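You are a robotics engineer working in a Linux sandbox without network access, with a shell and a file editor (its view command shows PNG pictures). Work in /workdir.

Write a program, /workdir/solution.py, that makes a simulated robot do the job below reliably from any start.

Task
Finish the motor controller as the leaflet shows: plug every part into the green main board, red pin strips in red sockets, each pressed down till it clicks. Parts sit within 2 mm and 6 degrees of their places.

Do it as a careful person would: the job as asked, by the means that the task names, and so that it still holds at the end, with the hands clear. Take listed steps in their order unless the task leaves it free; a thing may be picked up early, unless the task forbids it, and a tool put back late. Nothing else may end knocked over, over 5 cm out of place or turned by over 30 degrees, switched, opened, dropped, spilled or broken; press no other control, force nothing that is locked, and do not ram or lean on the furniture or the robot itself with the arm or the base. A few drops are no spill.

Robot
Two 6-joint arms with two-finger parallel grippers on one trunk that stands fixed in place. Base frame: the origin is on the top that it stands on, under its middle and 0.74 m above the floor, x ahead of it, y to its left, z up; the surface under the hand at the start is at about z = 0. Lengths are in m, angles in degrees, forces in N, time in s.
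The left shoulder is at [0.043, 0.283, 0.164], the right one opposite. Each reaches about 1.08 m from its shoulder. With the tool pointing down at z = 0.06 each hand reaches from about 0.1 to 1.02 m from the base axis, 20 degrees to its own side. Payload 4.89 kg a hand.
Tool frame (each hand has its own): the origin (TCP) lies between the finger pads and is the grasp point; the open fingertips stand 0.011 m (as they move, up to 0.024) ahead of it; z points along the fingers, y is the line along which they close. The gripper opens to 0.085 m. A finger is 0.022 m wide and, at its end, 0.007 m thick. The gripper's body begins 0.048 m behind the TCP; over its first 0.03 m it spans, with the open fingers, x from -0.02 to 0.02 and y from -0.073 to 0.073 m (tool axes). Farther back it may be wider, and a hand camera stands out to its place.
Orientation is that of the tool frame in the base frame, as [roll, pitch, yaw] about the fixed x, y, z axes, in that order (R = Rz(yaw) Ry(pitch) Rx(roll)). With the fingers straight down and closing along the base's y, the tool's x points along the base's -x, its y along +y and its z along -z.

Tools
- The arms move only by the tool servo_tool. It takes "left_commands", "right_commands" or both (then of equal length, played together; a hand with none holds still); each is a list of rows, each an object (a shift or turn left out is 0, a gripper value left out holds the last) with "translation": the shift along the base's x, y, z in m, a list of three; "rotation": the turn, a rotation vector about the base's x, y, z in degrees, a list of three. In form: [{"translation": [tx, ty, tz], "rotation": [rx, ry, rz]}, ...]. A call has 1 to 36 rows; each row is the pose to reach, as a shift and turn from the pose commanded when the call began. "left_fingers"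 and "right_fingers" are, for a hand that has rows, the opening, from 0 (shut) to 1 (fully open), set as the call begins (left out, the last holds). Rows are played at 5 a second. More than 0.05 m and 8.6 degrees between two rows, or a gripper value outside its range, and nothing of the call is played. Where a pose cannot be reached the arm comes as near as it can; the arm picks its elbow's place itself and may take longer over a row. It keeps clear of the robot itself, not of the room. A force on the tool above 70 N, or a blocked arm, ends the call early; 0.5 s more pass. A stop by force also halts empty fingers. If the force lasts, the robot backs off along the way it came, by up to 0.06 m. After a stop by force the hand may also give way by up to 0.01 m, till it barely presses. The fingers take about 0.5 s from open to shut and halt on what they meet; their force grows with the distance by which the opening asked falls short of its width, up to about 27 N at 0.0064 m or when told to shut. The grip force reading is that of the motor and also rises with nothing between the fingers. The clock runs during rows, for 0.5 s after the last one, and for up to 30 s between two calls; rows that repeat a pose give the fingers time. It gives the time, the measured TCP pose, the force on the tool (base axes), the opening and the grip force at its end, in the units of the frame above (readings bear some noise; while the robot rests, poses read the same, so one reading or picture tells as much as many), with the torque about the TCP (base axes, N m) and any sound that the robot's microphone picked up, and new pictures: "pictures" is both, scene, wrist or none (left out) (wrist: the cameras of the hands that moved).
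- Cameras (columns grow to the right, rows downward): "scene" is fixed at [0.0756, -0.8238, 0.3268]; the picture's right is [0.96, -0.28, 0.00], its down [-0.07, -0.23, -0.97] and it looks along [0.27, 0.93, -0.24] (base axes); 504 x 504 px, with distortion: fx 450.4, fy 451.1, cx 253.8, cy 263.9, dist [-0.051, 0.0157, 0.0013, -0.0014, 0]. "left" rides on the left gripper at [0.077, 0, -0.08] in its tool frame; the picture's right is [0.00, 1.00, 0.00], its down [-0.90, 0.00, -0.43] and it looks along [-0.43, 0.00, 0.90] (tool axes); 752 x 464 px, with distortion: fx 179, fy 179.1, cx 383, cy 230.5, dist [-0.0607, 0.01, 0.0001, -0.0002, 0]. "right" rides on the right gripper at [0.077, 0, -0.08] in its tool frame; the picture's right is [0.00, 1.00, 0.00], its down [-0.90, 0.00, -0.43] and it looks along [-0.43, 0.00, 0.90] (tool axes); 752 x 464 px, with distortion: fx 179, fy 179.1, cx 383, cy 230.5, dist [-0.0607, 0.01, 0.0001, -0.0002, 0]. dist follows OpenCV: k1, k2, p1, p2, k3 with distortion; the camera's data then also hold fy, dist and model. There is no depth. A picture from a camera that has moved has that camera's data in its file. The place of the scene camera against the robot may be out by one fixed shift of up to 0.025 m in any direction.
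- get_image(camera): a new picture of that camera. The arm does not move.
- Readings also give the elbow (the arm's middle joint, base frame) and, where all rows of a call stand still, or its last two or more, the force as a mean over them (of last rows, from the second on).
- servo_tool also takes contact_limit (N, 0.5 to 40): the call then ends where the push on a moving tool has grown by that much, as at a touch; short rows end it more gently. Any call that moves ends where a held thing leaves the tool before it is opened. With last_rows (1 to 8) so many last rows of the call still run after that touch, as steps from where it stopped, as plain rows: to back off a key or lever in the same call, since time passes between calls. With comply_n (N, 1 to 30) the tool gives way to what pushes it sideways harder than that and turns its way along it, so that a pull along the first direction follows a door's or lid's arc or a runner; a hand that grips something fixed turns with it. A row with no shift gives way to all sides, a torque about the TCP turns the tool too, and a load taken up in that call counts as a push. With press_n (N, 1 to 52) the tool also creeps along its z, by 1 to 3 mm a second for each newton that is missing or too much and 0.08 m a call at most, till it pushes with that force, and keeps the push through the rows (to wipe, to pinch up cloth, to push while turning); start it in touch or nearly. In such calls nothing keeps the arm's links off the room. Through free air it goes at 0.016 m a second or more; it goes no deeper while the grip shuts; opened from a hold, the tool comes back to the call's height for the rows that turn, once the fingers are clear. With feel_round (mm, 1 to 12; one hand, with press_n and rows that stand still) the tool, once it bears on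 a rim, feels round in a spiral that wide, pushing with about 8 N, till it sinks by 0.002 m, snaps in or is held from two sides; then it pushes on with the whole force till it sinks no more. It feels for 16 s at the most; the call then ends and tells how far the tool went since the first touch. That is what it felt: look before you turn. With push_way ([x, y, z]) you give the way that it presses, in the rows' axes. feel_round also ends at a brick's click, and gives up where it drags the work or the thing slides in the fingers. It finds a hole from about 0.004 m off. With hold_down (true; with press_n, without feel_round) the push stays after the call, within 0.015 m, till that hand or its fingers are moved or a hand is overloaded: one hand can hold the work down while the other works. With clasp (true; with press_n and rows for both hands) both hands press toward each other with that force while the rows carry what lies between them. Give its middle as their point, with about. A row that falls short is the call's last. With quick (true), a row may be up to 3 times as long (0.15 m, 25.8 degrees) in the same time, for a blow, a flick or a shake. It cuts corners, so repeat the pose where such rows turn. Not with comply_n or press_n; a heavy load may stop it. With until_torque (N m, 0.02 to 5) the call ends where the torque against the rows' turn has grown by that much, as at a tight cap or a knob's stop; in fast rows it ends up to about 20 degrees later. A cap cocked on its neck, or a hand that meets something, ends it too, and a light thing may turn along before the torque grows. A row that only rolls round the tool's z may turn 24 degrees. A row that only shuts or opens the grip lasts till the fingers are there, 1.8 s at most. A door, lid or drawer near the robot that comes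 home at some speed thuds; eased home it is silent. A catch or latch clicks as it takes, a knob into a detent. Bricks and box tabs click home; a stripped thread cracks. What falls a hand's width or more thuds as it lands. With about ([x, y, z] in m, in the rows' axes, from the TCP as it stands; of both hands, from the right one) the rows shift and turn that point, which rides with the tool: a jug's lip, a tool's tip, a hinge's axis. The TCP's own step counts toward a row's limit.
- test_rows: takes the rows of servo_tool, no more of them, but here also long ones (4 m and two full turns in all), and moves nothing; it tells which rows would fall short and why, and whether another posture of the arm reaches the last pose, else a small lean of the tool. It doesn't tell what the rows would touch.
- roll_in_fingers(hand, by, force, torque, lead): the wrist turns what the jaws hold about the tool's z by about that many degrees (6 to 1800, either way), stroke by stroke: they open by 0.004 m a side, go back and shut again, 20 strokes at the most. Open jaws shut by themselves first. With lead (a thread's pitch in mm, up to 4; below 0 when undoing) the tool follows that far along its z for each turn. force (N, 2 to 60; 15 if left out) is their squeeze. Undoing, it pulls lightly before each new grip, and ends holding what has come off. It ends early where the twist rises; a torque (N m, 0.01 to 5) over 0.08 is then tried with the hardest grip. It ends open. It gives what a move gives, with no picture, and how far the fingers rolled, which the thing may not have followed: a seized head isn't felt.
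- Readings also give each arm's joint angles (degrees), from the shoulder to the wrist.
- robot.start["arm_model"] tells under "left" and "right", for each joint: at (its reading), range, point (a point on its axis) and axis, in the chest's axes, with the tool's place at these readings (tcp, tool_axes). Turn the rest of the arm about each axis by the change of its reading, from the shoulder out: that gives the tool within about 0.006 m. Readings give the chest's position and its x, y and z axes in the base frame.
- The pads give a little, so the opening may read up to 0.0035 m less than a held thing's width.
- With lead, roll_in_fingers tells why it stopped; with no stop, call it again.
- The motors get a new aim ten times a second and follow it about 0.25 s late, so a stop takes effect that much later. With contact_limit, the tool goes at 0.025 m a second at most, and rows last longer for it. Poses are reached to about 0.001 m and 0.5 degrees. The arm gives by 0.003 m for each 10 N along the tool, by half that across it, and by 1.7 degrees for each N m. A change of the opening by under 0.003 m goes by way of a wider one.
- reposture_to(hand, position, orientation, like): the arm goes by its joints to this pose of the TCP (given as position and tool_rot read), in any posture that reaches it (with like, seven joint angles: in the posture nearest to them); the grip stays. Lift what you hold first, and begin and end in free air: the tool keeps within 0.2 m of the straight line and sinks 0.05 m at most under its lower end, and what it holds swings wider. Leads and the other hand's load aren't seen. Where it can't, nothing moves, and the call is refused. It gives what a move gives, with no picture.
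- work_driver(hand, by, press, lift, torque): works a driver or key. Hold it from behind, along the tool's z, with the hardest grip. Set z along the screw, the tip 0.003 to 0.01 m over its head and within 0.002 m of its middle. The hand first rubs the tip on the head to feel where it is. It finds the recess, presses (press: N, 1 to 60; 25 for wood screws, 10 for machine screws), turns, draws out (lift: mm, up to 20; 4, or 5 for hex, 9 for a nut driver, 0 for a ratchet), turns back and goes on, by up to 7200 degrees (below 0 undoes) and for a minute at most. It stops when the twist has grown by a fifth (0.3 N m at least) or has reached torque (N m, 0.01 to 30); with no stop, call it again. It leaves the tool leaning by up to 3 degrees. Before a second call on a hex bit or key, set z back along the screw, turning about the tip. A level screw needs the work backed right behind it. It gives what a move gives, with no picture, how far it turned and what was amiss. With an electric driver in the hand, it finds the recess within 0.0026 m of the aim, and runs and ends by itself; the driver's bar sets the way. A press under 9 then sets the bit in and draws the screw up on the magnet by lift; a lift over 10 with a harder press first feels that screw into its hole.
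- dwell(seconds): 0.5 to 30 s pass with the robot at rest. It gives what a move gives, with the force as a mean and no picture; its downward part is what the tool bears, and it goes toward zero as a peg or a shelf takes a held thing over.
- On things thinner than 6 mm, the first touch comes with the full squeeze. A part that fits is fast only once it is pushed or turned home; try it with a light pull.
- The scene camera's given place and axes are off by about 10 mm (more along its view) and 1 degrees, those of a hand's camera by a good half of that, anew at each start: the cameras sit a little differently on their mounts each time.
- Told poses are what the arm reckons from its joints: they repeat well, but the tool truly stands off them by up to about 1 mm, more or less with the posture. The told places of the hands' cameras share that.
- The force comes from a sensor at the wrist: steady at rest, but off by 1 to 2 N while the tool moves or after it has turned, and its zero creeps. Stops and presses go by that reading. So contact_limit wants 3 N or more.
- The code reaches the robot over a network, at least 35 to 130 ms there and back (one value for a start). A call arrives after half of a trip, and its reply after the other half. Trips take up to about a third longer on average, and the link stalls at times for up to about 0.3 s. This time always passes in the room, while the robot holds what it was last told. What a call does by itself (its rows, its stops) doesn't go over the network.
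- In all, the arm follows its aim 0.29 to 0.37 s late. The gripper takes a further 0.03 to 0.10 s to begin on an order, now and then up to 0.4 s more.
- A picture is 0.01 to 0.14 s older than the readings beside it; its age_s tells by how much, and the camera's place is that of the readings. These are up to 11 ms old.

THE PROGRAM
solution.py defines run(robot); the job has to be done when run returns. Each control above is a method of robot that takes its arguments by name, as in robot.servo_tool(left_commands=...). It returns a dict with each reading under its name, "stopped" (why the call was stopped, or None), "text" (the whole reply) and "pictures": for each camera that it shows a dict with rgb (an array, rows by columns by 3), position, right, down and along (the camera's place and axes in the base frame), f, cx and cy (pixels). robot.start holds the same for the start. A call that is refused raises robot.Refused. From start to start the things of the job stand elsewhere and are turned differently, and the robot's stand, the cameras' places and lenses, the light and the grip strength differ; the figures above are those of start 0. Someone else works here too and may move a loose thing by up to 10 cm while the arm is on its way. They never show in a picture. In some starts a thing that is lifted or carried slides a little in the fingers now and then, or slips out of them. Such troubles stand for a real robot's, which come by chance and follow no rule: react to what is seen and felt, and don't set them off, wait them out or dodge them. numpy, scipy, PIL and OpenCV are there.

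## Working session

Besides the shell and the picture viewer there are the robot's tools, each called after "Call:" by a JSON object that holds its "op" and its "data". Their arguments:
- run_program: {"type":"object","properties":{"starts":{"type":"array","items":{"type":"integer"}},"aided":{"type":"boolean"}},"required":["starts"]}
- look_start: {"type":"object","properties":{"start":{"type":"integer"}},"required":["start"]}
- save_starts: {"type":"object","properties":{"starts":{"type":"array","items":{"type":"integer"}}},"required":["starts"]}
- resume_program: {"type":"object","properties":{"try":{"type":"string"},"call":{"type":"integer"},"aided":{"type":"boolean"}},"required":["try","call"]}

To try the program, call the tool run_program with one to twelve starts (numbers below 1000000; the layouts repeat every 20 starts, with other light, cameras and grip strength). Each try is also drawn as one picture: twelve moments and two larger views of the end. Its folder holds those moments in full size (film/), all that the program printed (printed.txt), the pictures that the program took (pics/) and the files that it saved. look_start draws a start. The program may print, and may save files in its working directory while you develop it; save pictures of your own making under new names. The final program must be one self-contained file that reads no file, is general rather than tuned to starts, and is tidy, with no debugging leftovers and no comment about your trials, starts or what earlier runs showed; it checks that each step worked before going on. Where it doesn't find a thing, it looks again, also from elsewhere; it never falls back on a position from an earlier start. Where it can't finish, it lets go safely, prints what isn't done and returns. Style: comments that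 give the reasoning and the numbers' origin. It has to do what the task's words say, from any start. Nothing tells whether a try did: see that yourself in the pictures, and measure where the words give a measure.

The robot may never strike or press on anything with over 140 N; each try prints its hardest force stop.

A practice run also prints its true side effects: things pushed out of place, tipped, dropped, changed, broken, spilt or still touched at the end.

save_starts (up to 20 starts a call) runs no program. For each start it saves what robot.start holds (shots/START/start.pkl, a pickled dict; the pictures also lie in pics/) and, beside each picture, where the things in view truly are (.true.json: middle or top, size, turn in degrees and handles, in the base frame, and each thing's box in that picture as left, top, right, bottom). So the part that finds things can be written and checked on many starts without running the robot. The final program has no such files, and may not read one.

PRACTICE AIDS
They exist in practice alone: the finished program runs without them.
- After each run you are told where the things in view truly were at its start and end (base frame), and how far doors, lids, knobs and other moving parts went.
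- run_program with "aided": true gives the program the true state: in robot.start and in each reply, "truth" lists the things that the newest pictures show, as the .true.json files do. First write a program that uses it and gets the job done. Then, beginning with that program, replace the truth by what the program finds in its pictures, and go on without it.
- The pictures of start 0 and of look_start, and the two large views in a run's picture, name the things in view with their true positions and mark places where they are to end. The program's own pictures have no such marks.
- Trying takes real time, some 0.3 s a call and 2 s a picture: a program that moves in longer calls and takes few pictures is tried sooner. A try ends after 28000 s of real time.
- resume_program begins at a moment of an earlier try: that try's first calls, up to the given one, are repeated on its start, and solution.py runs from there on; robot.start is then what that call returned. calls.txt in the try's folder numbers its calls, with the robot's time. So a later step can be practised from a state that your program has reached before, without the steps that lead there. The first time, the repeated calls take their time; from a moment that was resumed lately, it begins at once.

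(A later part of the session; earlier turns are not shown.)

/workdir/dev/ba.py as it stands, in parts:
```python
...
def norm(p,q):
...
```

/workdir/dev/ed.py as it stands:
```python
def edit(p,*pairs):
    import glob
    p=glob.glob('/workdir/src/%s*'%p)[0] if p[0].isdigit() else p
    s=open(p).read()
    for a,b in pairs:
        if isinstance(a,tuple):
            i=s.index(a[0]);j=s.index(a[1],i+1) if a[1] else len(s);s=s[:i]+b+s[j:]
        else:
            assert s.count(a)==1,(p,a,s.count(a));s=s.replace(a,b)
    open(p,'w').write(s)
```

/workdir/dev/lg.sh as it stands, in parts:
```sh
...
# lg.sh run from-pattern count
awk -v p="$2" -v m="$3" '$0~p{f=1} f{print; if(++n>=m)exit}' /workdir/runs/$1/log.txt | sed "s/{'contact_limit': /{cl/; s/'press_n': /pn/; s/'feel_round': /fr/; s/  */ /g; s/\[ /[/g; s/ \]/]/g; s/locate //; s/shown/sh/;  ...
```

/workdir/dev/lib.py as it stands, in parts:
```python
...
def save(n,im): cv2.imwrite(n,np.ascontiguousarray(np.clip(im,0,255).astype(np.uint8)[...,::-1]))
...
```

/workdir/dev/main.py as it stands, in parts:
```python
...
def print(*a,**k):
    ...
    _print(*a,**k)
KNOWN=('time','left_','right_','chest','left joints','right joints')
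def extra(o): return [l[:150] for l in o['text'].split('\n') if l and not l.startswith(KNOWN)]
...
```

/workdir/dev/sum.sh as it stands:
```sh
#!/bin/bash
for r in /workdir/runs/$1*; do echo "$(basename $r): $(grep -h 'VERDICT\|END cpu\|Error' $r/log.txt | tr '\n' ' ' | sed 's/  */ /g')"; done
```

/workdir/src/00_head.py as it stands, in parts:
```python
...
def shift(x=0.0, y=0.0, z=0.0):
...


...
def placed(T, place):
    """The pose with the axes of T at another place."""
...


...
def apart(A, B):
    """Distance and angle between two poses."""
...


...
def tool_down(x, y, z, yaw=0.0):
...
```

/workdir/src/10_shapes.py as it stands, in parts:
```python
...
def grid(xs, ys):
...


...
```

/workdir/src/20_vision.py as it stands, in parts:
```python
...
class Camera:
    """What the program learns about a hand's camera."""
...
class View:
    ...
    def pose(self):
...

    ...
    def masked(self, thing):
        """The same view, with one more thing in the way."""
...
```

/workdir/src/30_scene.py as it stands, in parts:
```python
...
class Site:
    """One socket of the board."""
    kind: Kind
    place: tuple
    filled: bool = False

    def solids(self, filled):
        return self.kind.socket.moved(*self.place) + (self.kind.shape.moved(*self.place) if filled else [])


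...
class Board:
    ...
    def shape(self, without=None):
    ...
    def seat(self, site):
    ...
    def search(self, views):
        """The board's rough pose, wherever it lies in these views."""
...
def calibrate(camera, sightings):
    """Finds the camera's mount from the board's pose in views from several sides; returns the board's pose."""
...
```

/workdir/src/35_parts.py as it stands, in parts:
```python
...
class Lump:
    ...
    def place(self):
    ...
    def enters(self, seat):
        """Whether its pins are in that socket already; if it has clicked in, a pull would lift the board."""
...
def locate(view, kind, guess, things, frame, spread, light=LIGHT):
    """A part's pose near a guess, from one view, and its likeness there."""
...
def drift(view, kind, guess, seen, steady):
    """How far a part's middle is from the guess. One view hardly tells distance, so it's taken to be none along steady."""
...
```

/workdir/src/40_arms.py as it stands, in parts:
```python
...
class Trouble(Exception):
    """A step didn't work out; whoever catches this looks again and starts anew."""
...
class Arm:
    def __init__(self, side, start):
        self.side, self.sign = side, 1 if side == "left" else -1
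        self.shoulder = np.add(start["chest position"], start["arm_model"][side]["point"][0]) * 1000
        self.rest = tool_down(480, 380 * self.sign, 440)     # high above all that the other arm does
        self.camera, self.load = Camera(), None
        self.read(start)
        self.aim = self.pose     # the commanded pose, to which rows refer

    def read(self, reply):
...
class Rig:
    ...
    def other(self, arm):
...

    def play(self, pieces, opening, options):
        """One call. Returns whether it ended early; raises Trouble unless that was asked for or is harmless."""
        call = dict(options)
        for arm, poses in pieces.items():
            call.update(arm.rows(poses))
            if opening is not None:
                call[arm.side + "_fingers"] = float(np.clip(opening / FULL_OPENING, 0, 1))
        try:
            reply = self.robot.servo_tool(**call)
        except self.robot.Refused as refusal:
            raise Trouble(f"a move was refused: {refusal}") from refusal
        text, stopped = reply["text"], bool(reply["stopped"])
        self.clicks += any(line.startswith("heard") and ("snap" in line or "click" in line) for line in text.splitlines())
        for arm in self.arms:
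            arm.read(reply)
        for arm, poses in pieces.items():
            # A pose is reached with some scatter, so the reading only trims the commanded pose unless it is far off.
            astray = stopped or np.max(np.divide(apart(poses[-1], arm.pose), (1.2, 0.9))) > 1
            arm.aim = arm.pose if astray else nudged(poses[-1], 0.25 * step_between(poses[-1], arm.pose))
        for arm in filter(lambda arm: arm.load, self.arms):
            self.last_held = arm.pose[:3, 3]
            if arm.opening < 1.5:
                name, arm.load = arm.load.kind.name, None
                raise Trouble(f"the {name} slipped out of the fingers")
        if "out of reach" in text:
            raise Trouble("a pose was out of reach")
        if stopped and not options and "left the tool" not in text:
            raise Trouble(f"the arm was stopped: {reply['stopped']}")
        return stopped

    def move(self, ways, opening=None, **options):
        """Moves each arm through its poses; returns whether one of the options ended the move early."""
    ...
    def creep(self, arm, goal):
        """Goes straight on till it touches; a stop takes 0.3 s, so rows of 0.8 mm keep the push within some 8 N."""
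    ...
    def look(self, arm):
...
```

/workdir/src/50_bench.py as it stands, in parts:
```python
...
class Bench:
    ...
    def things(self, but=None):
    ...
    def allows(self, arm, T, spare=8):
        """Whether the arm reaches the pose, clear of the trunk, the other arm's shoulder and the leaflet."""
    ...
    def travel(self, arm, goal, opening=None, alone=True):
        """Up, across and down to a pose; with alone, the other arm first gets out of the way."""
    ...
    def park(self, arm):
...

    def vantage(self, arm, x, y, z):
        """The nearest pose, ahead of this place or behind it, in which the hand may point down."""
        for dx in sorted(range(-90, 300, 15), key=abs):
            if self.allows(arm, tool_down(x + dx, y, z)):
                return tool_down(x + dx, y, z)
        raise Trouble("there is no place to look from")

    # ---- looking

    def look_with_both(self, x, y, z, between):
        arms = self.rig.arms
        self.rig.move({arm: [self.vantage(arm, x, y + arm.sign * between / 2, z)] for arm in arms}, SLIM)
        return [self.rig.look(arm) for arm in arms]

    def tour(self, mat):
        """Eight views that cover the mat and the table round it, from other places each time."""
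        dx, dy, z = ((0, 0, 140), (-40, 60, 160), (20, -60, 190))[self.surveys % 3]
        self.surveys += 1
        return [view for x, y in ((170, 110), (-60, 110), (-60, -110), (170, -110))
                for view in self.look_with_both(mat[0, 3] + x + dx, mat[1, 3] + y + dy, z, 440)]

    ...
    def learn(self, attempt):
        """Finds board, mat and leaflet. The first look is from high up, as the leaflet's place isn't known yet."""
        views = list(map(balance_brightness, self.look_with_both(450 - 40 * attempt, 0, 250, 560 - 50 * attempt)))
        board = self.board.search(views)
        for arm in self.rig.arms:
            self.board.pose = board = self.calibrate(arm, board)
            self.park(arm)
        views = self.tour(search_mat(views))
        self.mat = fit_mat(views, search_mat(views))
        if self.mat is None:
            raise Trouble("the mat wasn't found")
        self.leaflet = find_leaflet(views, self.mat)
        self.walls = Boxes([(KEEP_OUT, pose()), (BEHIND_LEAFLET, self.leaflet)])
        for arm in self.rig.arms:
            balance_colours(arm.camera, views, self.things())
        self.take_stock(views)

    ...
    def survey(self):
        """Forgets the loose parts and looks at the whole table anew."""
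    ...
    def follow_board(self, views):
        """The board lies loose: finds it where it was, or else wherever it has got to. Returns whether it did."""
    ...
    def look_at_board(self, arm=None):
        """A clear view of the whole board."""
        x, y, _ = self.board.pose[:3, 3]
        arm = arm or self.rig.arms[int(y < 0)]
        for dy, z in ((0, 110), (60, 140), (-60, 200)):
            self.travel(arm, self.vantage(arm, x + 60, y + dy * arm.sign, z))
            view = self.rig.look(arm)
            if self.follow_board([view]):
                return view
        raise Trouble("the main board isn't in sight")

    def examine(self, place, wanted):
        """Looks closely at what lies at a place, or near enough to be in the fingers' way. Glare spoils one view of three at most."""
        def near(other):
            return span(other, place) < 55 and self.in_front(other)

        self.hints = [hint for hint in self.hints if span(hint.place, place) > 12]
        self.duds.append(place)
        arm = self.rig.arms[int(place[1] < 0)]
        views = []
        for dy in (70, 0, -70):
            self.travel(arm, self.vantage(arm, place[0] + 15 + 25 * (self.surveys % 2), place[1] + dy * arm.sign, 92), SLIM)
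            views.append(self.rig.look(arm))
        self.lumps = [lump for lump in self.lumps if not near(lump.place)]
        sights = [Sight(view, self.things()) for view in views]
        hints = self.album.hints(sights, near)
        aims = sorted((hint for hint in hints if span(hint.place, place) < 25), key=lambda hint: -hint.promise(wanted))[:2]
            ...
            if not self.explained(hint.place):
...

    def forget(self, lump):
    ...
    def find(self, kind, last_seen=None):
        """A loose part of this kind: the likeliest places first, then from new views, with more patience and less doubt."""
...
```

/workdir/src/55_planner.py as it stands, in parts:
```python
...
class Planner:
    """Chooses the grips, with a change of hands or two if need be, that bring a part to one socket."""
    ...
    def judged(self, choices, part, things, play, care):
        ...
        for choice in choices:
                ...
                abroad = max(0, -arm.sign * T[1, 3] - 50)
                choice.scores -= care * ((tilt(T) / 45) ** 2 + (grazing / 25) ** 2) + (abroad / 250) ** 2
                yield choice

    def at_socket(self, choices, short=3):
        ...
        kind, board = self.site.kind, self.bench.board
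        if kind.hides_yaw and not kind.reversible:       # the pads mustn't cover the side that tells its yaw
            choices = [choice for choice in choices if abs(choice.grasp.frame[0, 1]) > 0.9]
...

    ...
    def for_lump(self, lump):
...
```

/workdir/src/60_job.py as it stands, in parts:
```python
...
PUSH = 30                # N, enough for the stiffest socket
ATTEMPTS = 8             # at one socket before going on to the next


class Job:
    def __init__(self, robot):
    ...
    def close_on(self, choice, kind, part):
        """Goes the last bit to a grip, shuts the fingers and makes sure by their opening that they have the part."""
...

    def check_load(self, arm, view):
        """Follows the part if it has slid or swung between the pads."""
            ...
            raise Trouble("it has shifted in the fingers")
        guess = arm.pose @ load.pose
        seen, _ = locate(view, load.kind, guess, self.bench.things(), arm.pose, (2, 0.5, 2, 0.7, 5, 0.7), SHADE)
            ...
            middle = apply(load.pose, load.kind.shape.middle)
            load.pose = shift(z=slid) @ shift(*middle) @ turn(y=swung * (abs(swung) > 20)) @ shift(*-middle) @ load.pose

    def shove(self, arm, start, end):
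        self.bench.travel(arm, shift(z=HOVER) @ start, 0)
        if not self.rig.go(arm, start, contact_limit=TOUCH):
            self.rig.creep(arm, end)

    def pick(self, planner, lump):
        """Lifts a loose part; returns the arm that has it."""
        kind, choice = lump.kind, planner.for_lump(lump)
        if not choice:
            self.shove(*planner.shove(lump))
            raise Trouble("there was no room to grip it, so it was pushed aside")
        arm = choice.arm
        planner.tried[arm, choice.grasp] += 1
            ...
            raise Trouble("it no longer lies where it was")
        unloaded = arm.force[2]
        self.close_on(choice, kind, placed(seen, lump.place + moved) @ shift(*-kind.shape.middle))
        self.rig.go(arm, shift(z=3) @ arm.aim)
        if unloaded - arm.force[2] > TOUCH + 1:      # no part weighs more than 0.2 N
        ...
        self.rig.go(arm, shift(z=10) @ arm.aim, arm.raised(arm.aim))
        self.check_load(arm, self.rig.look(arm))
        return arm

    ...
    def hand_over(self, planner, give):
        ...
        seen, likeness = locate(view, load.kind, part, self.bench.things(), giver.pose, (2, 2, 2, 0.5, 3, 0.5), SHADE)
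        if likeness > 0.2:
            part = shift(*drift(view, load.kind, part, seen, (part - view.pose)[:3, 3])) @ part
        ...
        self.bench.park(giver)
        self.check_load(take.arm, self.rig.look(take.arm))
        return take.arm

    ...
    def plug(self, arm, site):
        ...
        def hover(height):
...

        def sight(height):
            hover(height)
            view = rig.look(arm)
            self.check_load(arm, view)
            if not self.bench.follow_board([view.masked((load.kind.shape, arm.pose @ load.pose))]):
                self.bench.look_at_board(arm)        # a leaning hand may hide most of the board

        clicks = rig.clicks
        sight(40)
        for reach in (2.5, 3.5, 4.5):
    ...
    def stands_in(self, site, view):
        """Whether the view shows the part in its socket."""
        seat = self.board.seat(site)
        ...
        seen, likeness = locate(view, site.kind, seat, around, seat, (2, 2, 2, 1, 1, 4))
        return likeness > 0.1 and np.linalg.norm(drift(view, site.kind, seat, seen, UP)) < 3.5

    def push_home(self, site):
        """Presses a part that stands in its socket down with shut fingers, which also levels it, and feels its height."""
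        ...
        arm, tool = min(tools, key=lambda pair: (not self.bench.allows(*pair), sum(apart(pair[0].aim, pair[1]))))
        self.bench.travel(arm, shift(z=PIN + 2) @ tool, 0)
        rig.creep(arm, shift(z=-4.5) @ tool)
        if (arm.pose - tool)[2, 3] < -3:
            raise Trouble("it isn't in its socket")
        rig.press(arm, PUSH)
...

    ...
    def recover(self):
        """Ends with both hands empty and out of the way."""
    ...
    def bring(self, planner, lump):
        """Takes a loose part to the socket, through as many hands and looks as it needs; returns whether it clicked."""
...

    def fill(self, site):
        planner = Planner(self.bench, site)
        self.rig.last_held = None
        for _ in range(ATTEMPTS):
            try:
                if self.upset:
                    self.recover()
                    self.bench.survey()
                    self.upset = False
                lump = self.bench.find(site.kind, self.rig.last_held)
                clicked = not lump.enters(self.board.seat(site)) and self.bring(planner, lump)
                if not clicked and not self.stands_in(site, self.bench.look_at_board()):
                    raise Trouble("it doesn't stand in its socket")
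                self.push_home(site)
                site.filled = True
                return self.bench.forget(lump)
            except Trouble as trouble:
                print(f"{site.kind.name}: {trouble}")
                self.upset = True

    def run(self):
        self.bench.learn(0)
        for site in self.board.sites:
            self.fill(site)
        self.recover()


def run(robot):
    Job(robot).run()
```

```bash
cd /workdir && cat > dev/t15.py <<'E'
exec(open('/workdir/dev/lib.py').read())
R=[]
for f in glob.glob('shots/*/pics/*_left.png')+glob.glob('shots/*/pics/*_right.png')+glob.glob('shots/*/pics/*_scene.png'):
    im=cv2.imread(f);R.append((np.median(im),(im.min(2)>245).mean(),(im.max(2)>250).mean(),f))
R.sort()
for r in R[:5]+R[-9:]: print(r)
save('/tmp/a.png',np.vstack([np.hstack([cv2.resize(cv2.imread(r[3])[...,::-1],(564,348)) for r in rr]) for rr in ([r for r in R if 'scene' not in r[3]][-2:],[r for r in R if 'scene' not in r[3]][:2])]))
E
python3 dev/t15.py
```

```text
(np.float64(83.0), np.float64(0.0), np.float64(0.0), 'shots/2/pics/000_left.png')
(np.float64(85.0), np.float64(0.0), np.float64(0.0), 'shots/41/pics/000_left.png')
(np.float64(96.0), np.float64(0.0), np.float64(0.0), 'shots/2/pics/000_scene.png')
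(np.float64(96.0), np.float64(0.0), np.float64(0.0), 'shots/32/pics/000_scene.png')
(np.float64(98.0), np.float64(0.0), np.float64(0.0), 'shots/32/pics/000_left.png')
(np.float64(154.0), np.float64(1.1463683052090976e-05), np.float64(1.7195524578136464e-05), 'shots/6/pics/000_left.png')
(np.float64(154.0), np.float64(0.0002092122157006603), np.float64(0.003023546404988995), 'shots/23/pics/000_left.png')
(np.float64(156.0), np.float64(2.865920763022744e-06), np.float64(5.731841526045488e-06), 'shots/21/pics/000_left.png')
(np.float64(157.0), np.float64(0.0), np.float64(2.865920763022744e-06), 'shots/51/pics/000_right.png')
(np.float64(158.0), np.float64(0.0), np.float64(5.731841526045488e-06), 'shots/6/pics/000_right.png')
(np.float64(159.0), np.float64(2.865920763022744e-06), np.float64(0.0014186307776962582), 'shots/51/pics/000_left.png')
(np.float64(162.0), np.float64(2.865920763022744e-06), np.float64(2.865920763022744e-06), 'shots/26/pics/000_right.png')
(np.float64(194.0), np.float64(0.09910067406456347), np.float64(0.20996022101980924), 'shots/24/pics/000_left.png')
(np.float64(254.0), np.float64(0.8312287921863536), np.float64(0.8321774119589141), 'shots/16/pics/000_right.png')
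```

View /tmp/a.png

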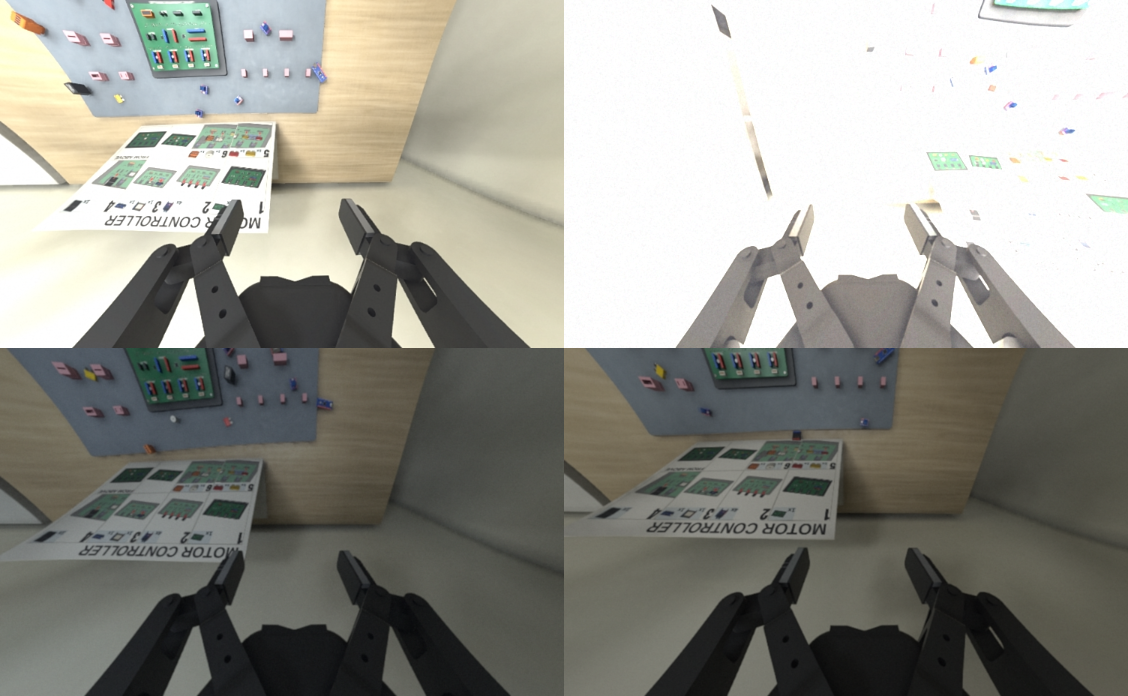

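```bash
cd /workdir && cp -r src /tmp/src_a && cat > /tmp/e.py <<'E'
exec(open('dev/ed.py').read())
edit('40',
('''        self.camera, self.load = Camera(), None
''','''        self.camera, self.load = Camera(), None
        self.blind = (start["pictures"][side]["rgb"].min(-1) > 245).mean() > 0.35     # its pictures are washed out
'''),
('''    def play(self, pieces''','''    def looker(self, y):
        """The arm that looks at things on this side: the near one, unless its camera is of no use."""
        near = self.arms[int(y < 0)]
        return self.other(near) if near.blind else near

    def play(self, pieces'''))
edit('30',
('''    filled: bool = False
''','''    filled: bool = False     # its part stands in it
    done: bool = False       # and was felt to be all the way down
'''))
edit('50',
(('    def vantage(','    # ---- looking'),'''    def vantage(self, arm, x, y, z):
        """The pose nearest to this place in which the hand may point down."""
        for dx, dy in sorted(grid(range(-90, 300, 15), range(0, 400, 20)), key=np.linalg.norm):
            if self.allows(arm, T := tool_down(x + dx, y + dy * arm.sign, z)):
                return T
        raise Trouble("there is no place to look from")

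'''),
(('    def look_with_both(','    def tour('),'''    def look_left_and_right(self, x, y, z, between):
        rig, views = self.rig, []
        stands = [(rig.looker(side), self.vantage(rig.looker(side), x, y + side * between / 2, z)) for side in (1, -1)]
        if stands[0][0] is not stands[1][0]:
            rig.move({arm: [T] for arm, T in stands}, SLIM)
        for arm, T in stands:
            if apart(arm.aim, T)[0] > 5:
                self.travel(arm, T, SLIM)
            views.append(rig.look(arm))
        return views

'''),
('for view in self.look_with_both(','for view in self.look_left_and_right('),
(('        views = list(map(balance_brightness','        views = self.tour(search'),'''        views = list(map(balance_brightness, self.look_left_and_right(450 - 40 * attempt, 0, 250, 560 - 50 * attempt)))
        board = self.board.search(views)
        lookers = [arm for arm in self.rig.arms if not arm.blind]
        for arm in lookers:
            self.board.pose = board = self.calibrate(arm, board)
            self.park(arm)
'''),
('''        for arm in self.rig.arms:
            balance_colours''','''        for arm in lookers:
            balance_colours'''),
('arm = arm or self.rig.arms[int(y < 0)]','arm = arm or self.rig.looker(y)'),
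('arm = self.rig.arms[int(place[1] < 0)]','arm = self.rig.looker(place[1])'))
edit('55',
('+ (abroad / 250) ** 2\n','+ (abroad / 250) ** 2 + 0.4 * arm.blind\n'),
('''        if kind.hides_yaw and not kind.reversible: ''','''        if kind.hides_yaw:                               # the other hand's camera has to look at it
            choices = [choice for choice in choices if not self.bench.rig.other(choice.arm).blind]
        if kind.hides_yaw and not kind.reversible: '''))
edit('60',
('''ATTEMPTS = 8             # at one socket before going on to the next
''','''ATTEMPTS = 8             # at one socket before going on to the next
ROUNDS = 3               # over all sockets that aren't done
SETBACKS = (Trouble, ValueError, cv2.error)      # the last two come of fits to pictures that show nothing of use
'''),
(('    def check_load(','        guess = arm.pose @'),'''    def check_load(self, arm):
        """Follows the part if it has slid or swung between the pads; returns the view that showed it."""
        load = arm.load
        if abs(arm.opening - load.width) > 2.2:
            raise Trouble("it has shifted in the fingers")
        if arm.blind:
            return None
        view = self.rig.look(arm)
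'''),
('''shift(*-middle) @ load.pose
''','''shift(*-middle) @ load.pose
        return view

    def confirm(self, arm, lump):
        """The part's pose as the hand that is about to take it sees it."""
        if arm.blind:
            return lump.pose
        view, kind = self.rig.look(arm), lump.kind
        seen, likeness = locate(view, kind, lump.pose, self.bench.things(lump), pose(), (3, 3, 2, 0.3, 0.3, 4))
        moved = drift(view, kind, lump.pose, seen, UP)
        if likeness < lump.likeness - 0.7 or np.linalg.norm(moved) > 5:
            raise Trouble("it no longer lies where it was")
        return placed(seen, lump.place + moved) @ shift(*-kind.shape.middle)
'''),
('kind, choice = lump.kind, planner.for_lump(lump)','choice = planner.for_lump(lump)'),
(('''        view = self.rig.look(arm)
        seen, likeness = locate(view, kind, lump.pose''','        self.rig.go(arm, shift(z=3)'),'''        unloaded = arm.force[2]
        self.close_on(choice, lump.kind, self.confirm(arm, lump))
'''),
('self.check_load(arm, self.rig.look(arm))','self.check_load(arm)'),
('self.check_load(take.arm, self.rig.look(take.arm))','self.check_load(take.arm)'),
('if likeness > 0.2:','if likeness > 0.2 and not take.arm.blind:'),
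(('        def sight(height)','        clicks = rig.clicks'),'''        def sight(height):
            hover(height)
            view = self.check_load(arm)
            if not view:
                self.bench.look_at_board()
            elif not self.bench.follow_board([view.masked((load.kind.shape, arm.pose @ load.pose))]):
                self.bench.look_at_board(arm)        # a leaning hand may hide most of the board

'''),
('return likeness > 0.1 and np','return likeness > -0.3 and np'),
('''        """Whether the view shows the part in its socket."""''','''        """Whether the view shows the part in its socket; over an empty socket its likeness is near -1."""'''),
(('    def fill(self',''),'''    def fill(self, site):
        """Works on one socket till its part is felt to be home; after each setback it takes stock anew."""
        planner = Planner(self.bench, site)
        self.rig.last_held = None
        for _ in range(ATTEMPTS):
            try:
                if self.upset:
                    self.recover()
                    self.bench.survey()
                    self.upset = False
                site.filled = site.filled and self.stands_in(site, self.bench.look_at_board())
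                if not site.filled:
                    lump = self.bench.find(site.kind, self.rig.last_held)
                    clicked = not lump.enters(self.board.seat(site)) and self.bring(planner, lump)
                    if not clicked and not self.stands_in(site, self.bench.look_at_board()):
                        raise Trouble("it doesn't stand in its socket")
                    self.bench.forget(lump)
                    site.filled = True
                self.push_home(site)
                site.done = True
                return
            except SETBACKS as trouble:
                print(f"{site.kind.name}: {trouble}")
                self.upset = True

    def get_ready(self):
        for attempt in range(4):
            try:
                self.bench.learn(attempt)
                return True
            except SETBACKS as trouble:
                print(f"first look: {trouble}")
        return False

    def check_board(self):
        """Looks whether every part is still in its socket; those in doubt are felt again."""
        try:
            self.recover()
            view = self.bench.look_at_board()
            for site in self.board.sites:
                site.done = site.done and self.stands_in(site, view)
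        except SETBACKS as trouble:
            print(f"last look: {trouble}")
            self.upset = True

    def run(self):
        sites = self.board.sites
        for number in range(ROUNDS if self.get_ready() else 0):
            if number:
                self.check_board()
            if all(site.done for site in sites):
                break
            for site in sites:
                if not site.done:
                    self.fill(site)
        for _ in range(3):
            try:
                self.recover()
                break
            except SETBACKS as trouble:
                print(f"clearing the hands: {trouble}")
        missing = [site.kind.name for site in sites if not site.done]
        print("Not plugged in: " + ", ".join(missing) if missing else "All parts are plugged in.")


def run(robot):
    Job(robot).run()
'''))
E
python3 /tmp/e.py && python3 -c "exec(open('dev/lib.py').read())" && grep -n "look_with_both" -r src dev/main.py
```

```text
(no output)
```

```bash
cd /workdir && cat > /tmp/e.py <<'E'
exec(open('dev/ed.py').read())
edit('60',
('''                site.filled = site.filled and self.stands_in(site, self.bench.look_at_board())
''',''),
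('''        planner = Planner(self.bench, site)
''','''        planner, clicks = Planner(self.bench, site), self.rig.clicks
'''),
('''                print(f"{site.kind.name}: {trouble}")
''','''                print(f"{site.kind.name}: {trouble}")
                site.filled = site.filled and self.rig.clicks > clicks
'''),
('''        self.bench.travel(arm, shift(z=PIN + 2) @ tool, 0)
        rig.creep(arm, shift(z=-4.5) @ tool)
        if (arm.pose - tool)[2, 3] < -3:
''','''        self.bench.travel(arm, shift(z=HOVER) @ tool, 0)
        rig.go(arm, shift(z=PIN + 2) @ tool, contact_limit=TOUCH + 1)
        rig.creep(arm, shift(z=-4.5) @ tool)
        if not -3 < (arm.pose - tool)[2, 3] < PIN + 2:
            site.filled = False
'''))
E
python3 /tmp/e.py && python3 -c "exec(open('dev/lib.py').read())"
```

```text
(no output)
```

Call:
{"op": "run_program", "data": {"starts": [2,3,4,5,16,17,18], "aided": true}}

```text
start 2: the program ran to its end; ended at 771 s after 422 calls; force stops 0; side effects: none; picture: runs/020_start2/film.png
truly, at the start (base frame, m): green main board middle [0.323, -0.002, 0.021], turned -88.0 degrees; purple stepper driver middle [0.287, 0.133, 0.019], turned -140.0 degrees; purple stepper driver middle [0.351, 0.279, 0.019], turned -77.0 degrees; purple stepper driver middle [0.178, -0.017, 0.019], turned -99.0 degrees; purple stepper driver middle [0.228, -0.094, 0.019], turned -93.0 degrees; blue processor board middle [0.389, 0.359, 0.011], turned -96.0 degrees; black radio module middle [0.287, 0.239, 0.015], turned 109.0 degrees; black relay middle [0.338, 0.132, 0.024], turned -18.0 degrees; red blade fuse middle [0.426, 0.109, 0.01], turned 21.0 degrees; yellow blade fuse middle [0.326, -0.208, 0.01],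 turned 71.0 degrees; orange terminal block middle [0.486, -0.125, 0.019], turned -163.0 degrees; white buzzer middle [0.418, -0.03, 0.017], turned -8.0 degrees; motor controller leaflet middle [0.614, -0.014, 0.133], turned -90.0 degrees
truly, at the end (base frame, m): green main board middle [0.323, -0.002, 0.021], turned -88.0 degrees; purple stepper driver middle [0.357, -0.02, 0.038], turned -88.0 degrees; purple stepper driver middle [0.358, -0.06, 0.038], turned -88.0 degrees; purple stepper driver middle [0.355, 0.019, 0.038], turned -88.0 degrees; purple stepper driver middle [0.353, 0.059, 0.038], turned -88.0 degrees; blue processor board middle [0.316, 0.047, 0.034], turned -88.0 degrees; black radio module middle [0.318, -0.016, 0.033], turned -88.0 degrees; black relay middle [0.321, -0.062, 0.043], turned -88.0 degrees; red blade fuse middle [0.278, 0.054, 0.036], turned -88.0 degrees; yellow blade fuse middle [0.28, 0.012, 0.036], turned -88.0 degrees; orange terminal block middle [0.283, -0.054, 0.038], turned -87.0 degrees; white buzzer middle [0.282, -0.021, 0.036], turned 93.0 degrees
[271] yellow blade fuse: there was no room to grip it, so it was pushed aside
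[421] All parts are plugged in.

start 3: the program ran to its end; ended at 1107 s after 618 calls; force stops 1, the hardest at 70 N; side effects: none; picture: runs/020_start3/film.png
truly, at the start (base frame, m): green main board middle [0.331, 0.01, 0.021], turned -88.0 degrees; purple stepper driver middle [0.436, 0.18, 0.019], turned 85.0 degrees; purple stepper driver middle [0.334, 0.14, 0.019], turned 66.0 degrees; purple stepper driver middle [0.197, -0.035, 0.019], turned 49.0 degrees; purple stepper driver middle [0.369, 0.301, 0.019], turned -79.0 degrees; blue processor board middle [0.251, 0.234, 0.015], turned 93.0 degrees; black radio module middle [0.485, 0.232, 0.015], turned 118.0 degrees; black relay middle [0.214, 0.07, 0.024], turned 113.0 degrees; red blade fuse middle [0.222, -0.143, 0.01], turned 119.0 degrees; yellow blade fuse middle [0.185, -0.128, 0.01], turned -130.0 degrees; orange terminal block middle [0.353, -0.223, 0.019], turned -32.0 degrees; white buzzer middle [0.443, -0.137, 0.017], turned -137.0 degrees; motor controller leaflet middle [0.62, 0.03, 0.133], turned -90.0 degrees; grey work mat middle [0.326, 0.01, 0.013], turned -88.0 degrees
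truly, at the end (base frame, m): green main board middle [0.332, 0.01, 0.021], turned -88.0 degrees; purple stepper driver middle [0.364, 0.031, 0.038], turned -88.0 degrees; purple stepper driver middle [0.363, 0.071, 0.038], turned -88.0 degrees; purple stepper driver middle [0.366, -0.009, 0.038], turned -88.0 degrees; purple stepper driver middle [0.367, -0.049, 0.038], turned -89.0 degrees; blue processor board middle [0.326, 0.058, 0.034], turned -89.0 degrees; black radio module middle [0.328, -0.004, 0.033], turned -88.0 degrees; black relay middle [0.329, -0.05, 0.043], turned -88.0 degrees; red blade fuse middle [0.288, 0.067, 0.036], turned -88.0 degrees; yellow blade fuse middle [0.29, 0.024, 0.037], turned -89.0 degrees; orange terminal block middle [0.292, -0.042, 0.038], turned -88.0 degrees; white buzzer middle [0.291, -0.009, 0.036], turned 93.0 degrees
[103] stepper driver: it no longer lies where it was
[202] processor board: it is stuck
[389] red blade fuse: it is stuck
[430] red blade fuse: the arm was stopped: stopped in row 1 (right hand): the force on the tool passed its limit at 70 N (the readings are from after the stop); the commanded pose is now the measured one
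[617] All parts are plugged in.

start 4: the program ran to its end; ended at 1122 s after 628 calls; force stops 0; side effects: none; picture: runs/020_start4/film.png
truly, at the start (base frame, m): green main board middle [0.334, 0.072, 0.021], turned -91.0 degrees; purple stepper driver middle [0.467, 0.192, 0.019], turned -143.0 degrees; purple stepper driver middle [0.318, 0.276, 0.019], turned -47.0 degrees; purple stepper driver middle [0.437, 0.105, 0.019], turned 73.0 degrees; purple stepper driver middle [0.496, 0.075, 0.019], turned 70.0 degrees; blue processor board middle [0.406, 0.405, 0.015], turned 40.0 degrees; black radio module middle [0.214, 0.147, 0.015], turned -155.0 degrees; black relay middle [0.425, -0.235, 0.024], turned 15.0 degrees; red blade fuse middle [0.263, -0.068, 0.01], turned 148.0 degrees; yellow blade fuse middle [0.447, -0.154, 0.01], turned 12.0 degrees; orange terminal block middle [0.314, -0.244, 0.019], turned -54.0 degrees; white buzzer middle [0.203, 0.024, 0.017], turned 160.0 degrees; motor controller leaflet middle [0.62, 0.08, 0.133], turned -90.0 degrees; grey work mat middle [0.329, 0.072, 0.013], turned -91.0 degrees
truly, at the end (base frame, m): green main board middle [0.334, 0.072, 0.021], turned -91.0 degrees; purple stepper driver middle [0.366, 0.011, 0.038], turned -91.0 degrees; purple stepper driver middle [0.368, 0.131, 0.038], turned -91.0 degrees; purple stepper driver middle [0.367, 0.051, 0.038], turned -91.0 degrees; purple stepper driver middle [0.368, 0.091, 0.038], turned -91.0 degrees; blue processor board middle [0.33, 0.121, 0.034], turned -91.0 degrees; black radio module middle [0.329, 0.058, 0.033], turned -91.0 degrees; black relay middle [0.329, 0.012, 0.043], turned -91.0 degrees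; red blade fuse middle [0.293, 0.13, 0.036], turned -92.0 degrees; yellow blade fuse middle [0.293, 0.089, 0.036], turned -91.0 degrees; orange terminal block middle [0.292, 0.023, 0.038], turned -91.0 degrees; white buzzer middle [0.292, 0.056, 0.036], turned 88.0 degrees
[253] radio module: the radio module slipped out of the fingers
[374] red blade fuse: it doesn't stand in its socket
[398] red blade fuse: it no longer lies where it was
[548] terminal block: the terminal block slipped out of the fingers
[627] All parts are plugged in.

start 5: the program ran to its end; ended at 871 s after 471 calls; force stops 1, the hardest at 70 N; side effects: none; picture: runs/020_start5/film.png
truly, at the start (base frame, m): green main board middle [0.372, 0.021, 0.021], turned -91.0 degrees; purple stepper driver middle [0.477, 0.267, 0.019], turned -168.0 degrees; purple stepper driver middle [0.502, 0.162, 0.019], turned -52.0 degrees; purple stepper driver middle [0.272, -0.042, 0.019], turned -154.0 degrees; purple stepper driver middle [0.468, 0.223, 0.019], turned -147.0 degrees; blue processor board middle [0.31, 0.281, 0.015], turned 11.0 degrees; black radio module middle [0.334, 0.22, 0.015], turned 142.0 degrees; black relay middle [0.552, 0.027, 0.012], turned -34.0 degrees; red blade fuse middle [0.327, -0.244, 0.01], turned -60.0 degrees; yellow blade fuse middle [0.43, -0.141, 0.029], turned -30.0 degrees; orange terminal block middle [0.494, -0.163, 0.019], turned 75.0 degrees; white buzzer middle [0.479, -0.227, 0.017], turned -85.0 degrees; motor controller leaflet middle [0.67, 0.041, 0.133], turned -90.0 degrees; grey work mat middle [0.367, 0.021, 0.013], turned -91.0 degrees
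truly, at the end (base frame, m): green main board middle [0.373, 0.021, 0.021], turned -91.0 degrees; purple stepper driver middle [0.406, 0.081, 0.038], turned -91.0 degrees; purple stepper driver middle [0.405, -0.039, 0.038], turned -90.0 degrees; purple stepper driver middle [0.406, 0.001, 0.038], turned -91.0 degrees; purple stepper driver middle [0.406, 0.041, 0.038], turned -91.0 degrees; blue processor board middle [0.368, 0.07, 0.034], turned -91.0 degrees; black radio module middle [0.368, 0.007, 0.033], turned -91.0 degrees; black relay middle [0.367, -0.039, 0.043], turned -90.0 degrees; red blade fuse middle [0.331, 0.079, 0.036], turned -91.0 degrees; yellow blade fuse middle [0.331, 0.038, 0.036], turned -91.0 degrees; orange terminal block middle [0.33, -0.029, 0.038], turned -91.0 degrees; white buzzer middle [0.331, 0.004, 0.036], turned -91.0 degrees
[278] red blade fuse: the arm was stopped: stopped in row 1 (right hand): the force on the tool passed its limit at 70 N (the readings are from after the stop); the commanded pose is now the measured one
[470] All parts are plugged in.

start 16: the program ran to its end; ended at 2509 s after 1249 calls; force stops 0; side effects: none; picture: runs/020_start16/film.png
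truly, at the start (base frame, m): green main board middle [0.252, 0.068, 0.021], turned -94.0 degrees; purple stepper driver middle [0.473, 0.108, 0.019], turned 56.0 degrees; purple stepper driver middle [0.532, 0.306, 0.019], turned 149.0 degrees; purple stepper driver middle [0.4, 0.022, 0.019], turned -54.0 degrees; purple stepper driver middle [0.354, 0.404, 0.019], turned 107.0 degrees; blue processor board middle [0.32, 0.287, 0.015], turned 58.0 degrees; black radio module middle [0.424, -0.049, 0.015], turned -51.0 degrees; black relay middle [0.369, -0.253, 0.024], turned 6.0 degrees; red blade fuse middle [0.434, 0.051, 0.01], turned 80.0 degrees; yellow blade fuse middle [0.491, -0.216, 0.01], turned 41.0 degrees; orange terminal block middle [0.387, -0.016, 0.019], turned -89.0 degrees; white buzzer middle [0.37, 0.06, 0.017], turned 46.0 degrees; motor controller leaflet middle [0.665, 0.101, 0.133], turned -88.0 degrees; grey work mat middle [0.375, 0.08, 0.013], turned -90.0 degrees
truly, at the end (base frame, m): green main board middle [0.253, 0.068, 0.021], turned -95.0 degrees; purple stepper driver middle [0.284, 0.046, 0.038], turned -95.0 degrees; purple stepper driver middle [0.281, 0.006, 0.038], turned -95.0 degrees; purple stepper driver middle [0.29, 0.125, 0.038], turned -95.0 degrees; purple stepper driver middle [0.287, 0.085, 0.038], turned -95.0 degrees; blue processor board middle [0.252, 0.117, 0.034], turned -95.0 degrees; black radio module middle [0.247, 0.055, 0.033], turned -95.0 degrees; black relay middle [0.243, 0.009, 0.043], turned -95.0 degrees; red blade fuse middle [0.216, 0.129, 0.036], turned -95.0 degrees; yellow blade fuse middle [0.212, 0.087, 0.037], turned -94.0 degrees; orange terminal block middle [0.207, 0.022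, 0.038], turned -94.0 degrees; white buzzer middle [0.21, 0.055, 0.036], turned 86.0 degrees; motor controller leaflet middle [0.667, 0.18, 0.133], turned -91.0 degrees
[4] first look: a pose was out of reach
[310] buzzer: the fingers didn't get it as planned
[357] buzzer: the fingers didn't get it as planned
[404] buzzer: the fingers didn't get it as planned
[502] buzzer: it doesn't go down into its socket
[534] buzzer: it can't be brought to its socket as it is held
[701] buzzer: the fingers didn't get it as planned
[786] buzzer: it can't be brought to its socket as it is held
[820] buzzer: it can't be brought to its socket as it is held
[947] buzzer: the fingers didn't get it as planned
[979] buzzer: it can't be brought to its socket as it is held
[1009] buzzer: the fingers met something on their way to it
[1041] buzzer: it can't be brought to its socket as it is held
[1072] buzzer: the fingers didn't get it as planned
[1104] buzzer: it can't be brought to its socket as it is held
[1135] buzzer: the fingers didn't get it as planned
[1164] buzzer: the fingers didn't get it as planned
[1248] All parts are plugged in.

start 17: the program ran to its end; ended at 954 s after 516 calls; force stops 0; side effects: none; picture: runs/020_start17/film.png
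truly, at the start (base frame, m): green main board middle [0.385, -0.082, 0.021], turned -89.0 degrees; purple stepper driver middle [0.492, 0.23, 0.019], turned -26.0 degrees; purple stepper driver middle [0.523, 0.119, 0.019], turned 58.0 degrees; purple stepper driver middle [0.538, -0.033, 0.019], turned -122.0 degrees; purple stepper driver middle [0.51, 0.024, 0.019], turned 154.0 degrees; blue processor board middle [0.462, 0.121, 0.027], turned 18.0 degrees; black radio module middle [0.273, 0.158, 0.015], turned 94.0 degrees; black relay middle [0.252, -0.27, 0.024], turned -57.0 degrees; red blade fuse middle [0.491, -0.166, 0.01], turned 138.0 degrees; yellow blade fuse middle [0.274, -0.169, 0.01], turned 126.0 degrees; orange terminal block middle [0.24, -0.352, 0.019], turned -33.0 degrees; white buzzer middle [0.272, -0.216, 0.017], turned 12.0 degrees; motor controller leaflet middle [0.67, -0.07, 0.133], turned -90.0 degrees; grey work mat middle [0.38, -0.082, 0.013], turned -89.0 degrees
truly, at the end (base frame, m): green main board middle [0.385, -0.083, 0.021], turned -89.0 degrees; purple stepper driver middle [0.417, -0.023, 0.038], turned -90.0 degrees; purple stepper driver middle [0.418, -0.103, 0.038], turned -90.0 degrees; purple stepper driver middle [0.419, -0.143, 0.038], turned -90.0 degrees; purple stepper driver middle [0.418, -0.063, 0.038], turned -90.0 degrees; blue processor board middle [0.38, -0.035, 0.034], turned -90.0 degrees; black radio module middle [0.38, -0.097, 0.033], turned -90.0 degrees; black relay middle [0.381, -0.143, 0.043], turned -89.0 degrees; red blade fuse middle [0.343, -0.026, 0.036], turned -90.0 degrees; yellow blade fuse middle [0.343, -0.068, 0.037], turned 90.0 degrees; orange terminal block middle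 [0.344, -0.134, 0.038], turned -89.0 degrees; white buzzer middle [0.343, -0.101, 0.036], turned 126.0 degrees
[319] red blade fuse: it is stuck
[515] All parts are plugged in.

start 18: the program ran to its end; ended at 932 s after 502 calls; force stops 0; side effects: none; picture: runs/020_start18/film.png
truly, at the start (base frame, m): green main board middle [0.237, -0.145, 0.021], turned 132.0 degrees; purple stepper driver middle [0.441, 0.067, 0.019], turned -110.0 degrees; purple stepper driver middle [0.323, 0.01, 0.019], turned -90.0 degrees; purple stepper driver middle [0.438, 0.266, 0.011], turned 70.0 degrees; purple stepper driver middle [0.421, 0.207, 0.019], turned 65.0 degrees; blue processor board middle [0.401, -0.059, 0.015], turned 136.0 degrees; black radio module middle [0.475, 0.208, 0.015], turned 116.0 degrees; black relay middle [0.314, -0.478, 0.012], turned -35.0 degrees; red blade fuse middle [0.462, -0.42, 0.01], turned -177.0 degrees; yellow blade fuse middle [0.476, -0.126, 0.01], turned -151.0 degrees; orange terminal block middle [0.427, -0.167, 0.019], turned -145.0 degrees; white buzzer middle [0.419, -0.113, 0.017], turned -48.0 degrees; motor controller leaflet middle [0.613, -0.096, 0.133], turned -92.0 degrees; grey work mat middle [0.325, -0.12, 0.013], turned -90.0 degrees
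truly, at the end (base frame, m): green main board middle [0.238, -0.145, 0.021], turned 132.0 degrees; purple stepper driver middle [0.2, -0.152, 0.038], turned 132.0 degrees; purple stepper driver middle [0.227, -0.182, 0.038], turned 132.0 degrees; purple stepper driver middle [0.253, -0.212, 0.038], turned 132.0 degrees; purple stepper driver middle [0.173, -0.123, 0.038], turned 132.0 degrees; blue processor board middle [0.274, -0.178, 0.034], turned 132.0 degrees; black radio module middle [0.232, -0.131, 0.033], turned 132.0 degrees; black relay middle [0.201, -0.097, 0.043], turned 132.0 degrees; red blade fuse middle [0.308, -0.16, 0.036], turned 132.0 degrees; yellow blade fuse middle [0.28, -0.129, 0.036], turned 132.0 degrees; orange terminal block middle [0.235, -0.08, 0.038], turned 132.0 degrees; white buzzer middle [0.257, -0.104, 0.036], turned -48.0 degrees
[272] red blade fuse: a pose was out of reach
[338] yellow blade fuse: it no longer lies where it was
[471] terminal block: it doesn't go down into its socket
[501] All parts are plugged in.
```

```bash
cd /workdir; sed -i "s/'left joints','right joints')/'left joints','right joints','head pan')/" dev/main.py; sed -i "s/ \['head pan, tilt: [^]]*\]'\]//; s/'head pan, tilt: [^]]*\]', //" runs/020*/log.txt; dev/sum.sh 020; f(){ grep -B$3 -A${4:-0} "$2" runs/020_start$1/log.txt | sed "s/{'contact_limit': /{cl/; s/'press_n': /pn/; s/  */ /g; s/\[ /[/g; s/ \]/]/g; s/stopped in row . ([a-z]* hand): //" | cut -c1-170; echo; }; f 3 "is stuck" 12; f 3 "arm was stopped" 8;  f 5 "arm was stopped" 8; f 17 "is stuck" 9
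```

```text
020_start16: [1249 2509] VERDICT ok [1249 2509] END cpu 450 s, mem 273 MB 
020_start17: [516 954] VERDICT ['buzzer [-0.3 -0.3 0.4] y35 t0'] [516 954] END cpu 139 s, mem 257 MB 
020_start18: [502 932] VERDICT ok [502 932] END cpu 91 s, mem 337 MB 
020_start2: [422 771] VERDICT ok [422 771] END cpu 85 s, mem 258 MB 
020_start3: [618 1107] VERDICT ok [618 1107] END cpu 143 s, mem 319 MB 
020_start4: [628 1122] VERDICT ok [628 1122] END cpu 138 s, mem 261 MB 
020_start5: [471 870] VERDICT ok [471 870] END cpu 97 s, mem 324 MB 
[173 306] l {cl4} [367.4 -49.7 72.5] F [-0.7, 0.3, 0.7] op 0.0 ['stopped in row 13 (left hand): TOUCH']
[174 308] l {pn30} [367.4 -50. 72.2] F [-3.6, 5.4, 29.3] op 0.0 
[176 311] home 70.1
[176 311] FILL processor board (-48, -5)
[182 317] identify [251.7 238.4 15.] proces like 0.74 [251.1 234.2 14.] h92.4 l0.0 TRUE d[-0.2 0.8 0.1] y93 t0
[182 317] for_lump Ly18/0[-1. 0. -1.] (-1.0)
[184 325] confirm like 0.44 [0.2 -0.2 0.] [0.1 0. -0.2] TRUE d[-0.2 0.8 0.1] y93 t0 h92 l0
[185 328] l {cl5} [251.4 233.6 37.9] F [-0.8, -0.2, -0.2] op 26.1 
[186 329] l [251.4 233.7 37.8] F [-0.5, 0.2, -0.2] op 17.9 
[188 335] r [206.6 173. 35.5] F [2.1, -1.2, 0.7] op 0.0 
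[189 338] r {cl4} [206.5 173.2 29.4] F [-0.3, 0.6, 1.2] op 0.0 ['stopped in row 13 (right hand): TOUCH']
[190 339] r {pn20} [206.5 172.9 29.] F [-2.6, -1.3, 19.6] op 0.0 
[202 357] PRINT processor board: it is stuck
--
[356 634] board [332.2 9.5 32.7] h-88.4 l0.5
[356 634] stock 11 mat [327.7 10.2 -0.1] h-88.1 l0.0 leaf [524. 26. 0.] h0.0 l60.0
[363 647] identify [357.6 -222.4 14.9] termin like 0.72 [353.1 -222.9 13.9] h-31.9 l0.0 TRUE d[-0.1 -0.1 0.2] y-32 t0
[369 657] identify [223.3 -141.8 14.9] red bl like 0.76 [219.4 -145.1 9.8] h-60.5 l86.6 TRUE d[-0.3 0.5 -0.] y119 t86
[369 657] identify [183.7 -124.5 14.9] yellow like 0.74 [188. -130. 9.8] h-130.5 l86.6 TRUE d[-0.5 -0.1 -0.] y-130 t86
[369 657] for_lump Rx19/90[0. 2. -2.7] > Ly4/15[4. -0. 8.6] (-5.0)
[371 664] confirm like 0.87 [0.1 -0. 0.] [-0. -0. -0.8] TRUE d[-0.3 0.5 -0.] y119 t86 h-61 l87
[372 666] r {cl5} [216.1 -147.6 32.5] F [0.1, 0.5, 0.2] op 26.9 ['TOUCH']
[373 668] r [216.1 -147.6 33.] F [-0.4, 0.2, 1.2] op 18.7 
[375 673] l [230.1 -57.3 35.6] F [1.1, -1.2, -6.2] op 0.0 
[376 676] l {cl4} [230.9 -57.6 29.4] F [-0.2, -0.5, 0.5] op 0.0 ['stopped in row 11 (left hand): TOUCH']
[377 677] l {pn20} [230.8 -57.3 28.9] F [-2.8, 1.1, 22.7] op 0.0 
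[389 695] PRINT red blade fuse: it is stuck

[411 724] for_lump Lx19/90[0. 2. -2.8] > Ry4/15[4. -0. 8.6] (-5.2)
[414 739] confirm like 0.86 [0.3 -0.4 0.] [-0. 0.1 0.6] TRUE d[0.2 0.2 0.] y119 t86 h-61 l87
[415 741] l {cl5} [217.2 -148.1 32.7] F [-1.0, 1.9, 2.6] op 26.9 
[416 742] l [217.2 -148.3 33.1] F [-0.8, 1.0, 2.4] op 19.1 
[418 747] r [321.8 -283.6 35.6] F [2.3, 0.4, 0.2] op 0.0 
[419 750] r {cl4} [322.3 -283.9 29.] F [-0.1, -0.3, 0.1] op 0.0 ['stopped in row 11 (right hand): TOUCH']
[420 751] r {pn20} [322.3 -284.1 28.6] F [-4.6, 1.4, 21.8] op 0.0 
[430 763] r [322.4 -284.9 27.9] F [-2.7, 3.5, 5.0] op 6.6 ['stops so far: 1, the hardest at 70 N', 'the force on the tool passed its limit at 70 N (the readings are from 
[430 763] PRINT red blade fuse: the arm was stopped: the force on the tool passed its limit at 70 N (the readings are from after the stop); the commanded pose is now the 

[266 506] r {pn30} [368.3 -38.4 81.9] F [-6.8, -4.7, 30.3] op 0.0 
[268 508] home 81.1
[268 508] FILL red blade fuse (-58, -42)
[274 516] identify [325.3 -243.6 15.] red bl like 0.83 [330.1 -241.5 9.9] h-59.6 l86.6 TRUE d[-0.3 -0.9 -0.1] y-60 t86
[274 516] for_lump Rx19/90[-0. -2. -2.7] > Ly4/15[4. -0. 8.6] (-4.9)
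[276 525] confirm like 0.72 [0.3 -0.2 0.] [0. 0. 0.5] TRUE d[-0.3 -0.9 -0.1] y-60 t86 h-60 l87
[277 527] r {cl5} [334. -239.6 32.9] F [0.0, -0.4, -0.5] op 26.8 
[278 528] r [334.4 -238.9 35.5] F [-1.3, -0.5, 5.4] op 0.0 ['stops so far: 1, the hardest at 70 N', 'the force on the tool passed its limit at 70 N (the readings are from
[278 528] PRINT red blade fuse: the arm was stopped: the force on the tool passed its limit at 70 N (the readings are from after the stop); the commanded pose is now the 

[293 555] FILL red blade fuse (-58, -42)
[299 565] identify [491.9 -164.1 14.9] red bl like 0.79 [488.4 -169.6 9.8] h138.1 l86.6 TRUE d[0.5 1.1 -0.] y138 t86
[299 565] for_lump Rx19/90[-0. -2. -2.8] > Ly4/15[4. -0. 8.6] (-5.1)
[301 573] confirm like 0.70 [0.2 0.2 0.] [0. 0. -1.1] TRUE d[0.5 1.1 -0.] y138 t86 h138 l87
[302 575] r {cl5} [485.7 -172.9 32.3] F [0.1, 0.2, -0.9] op 26.9 
[303 576] r [485.7 -172.9 32.8] F [1.0, 0.4, 0.3] op 18.9 
[305 582] l [485.1 -82.1 36.] F [1.3, -4.5, -6.7] op 0.0 
[306 585] l {cl4} [485.9 -82.3 28.9] F [0.3, 0.3, 1.0] op 0.0 ['stopped in row 13 (left hand): TOUCH']
[307 586] l {pn20} [485.9 -82. 28.5] F [-4.0, 1.2, 19.4] op 0.0 
[319 602] PRINT red blade fuse: it is stuck
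```

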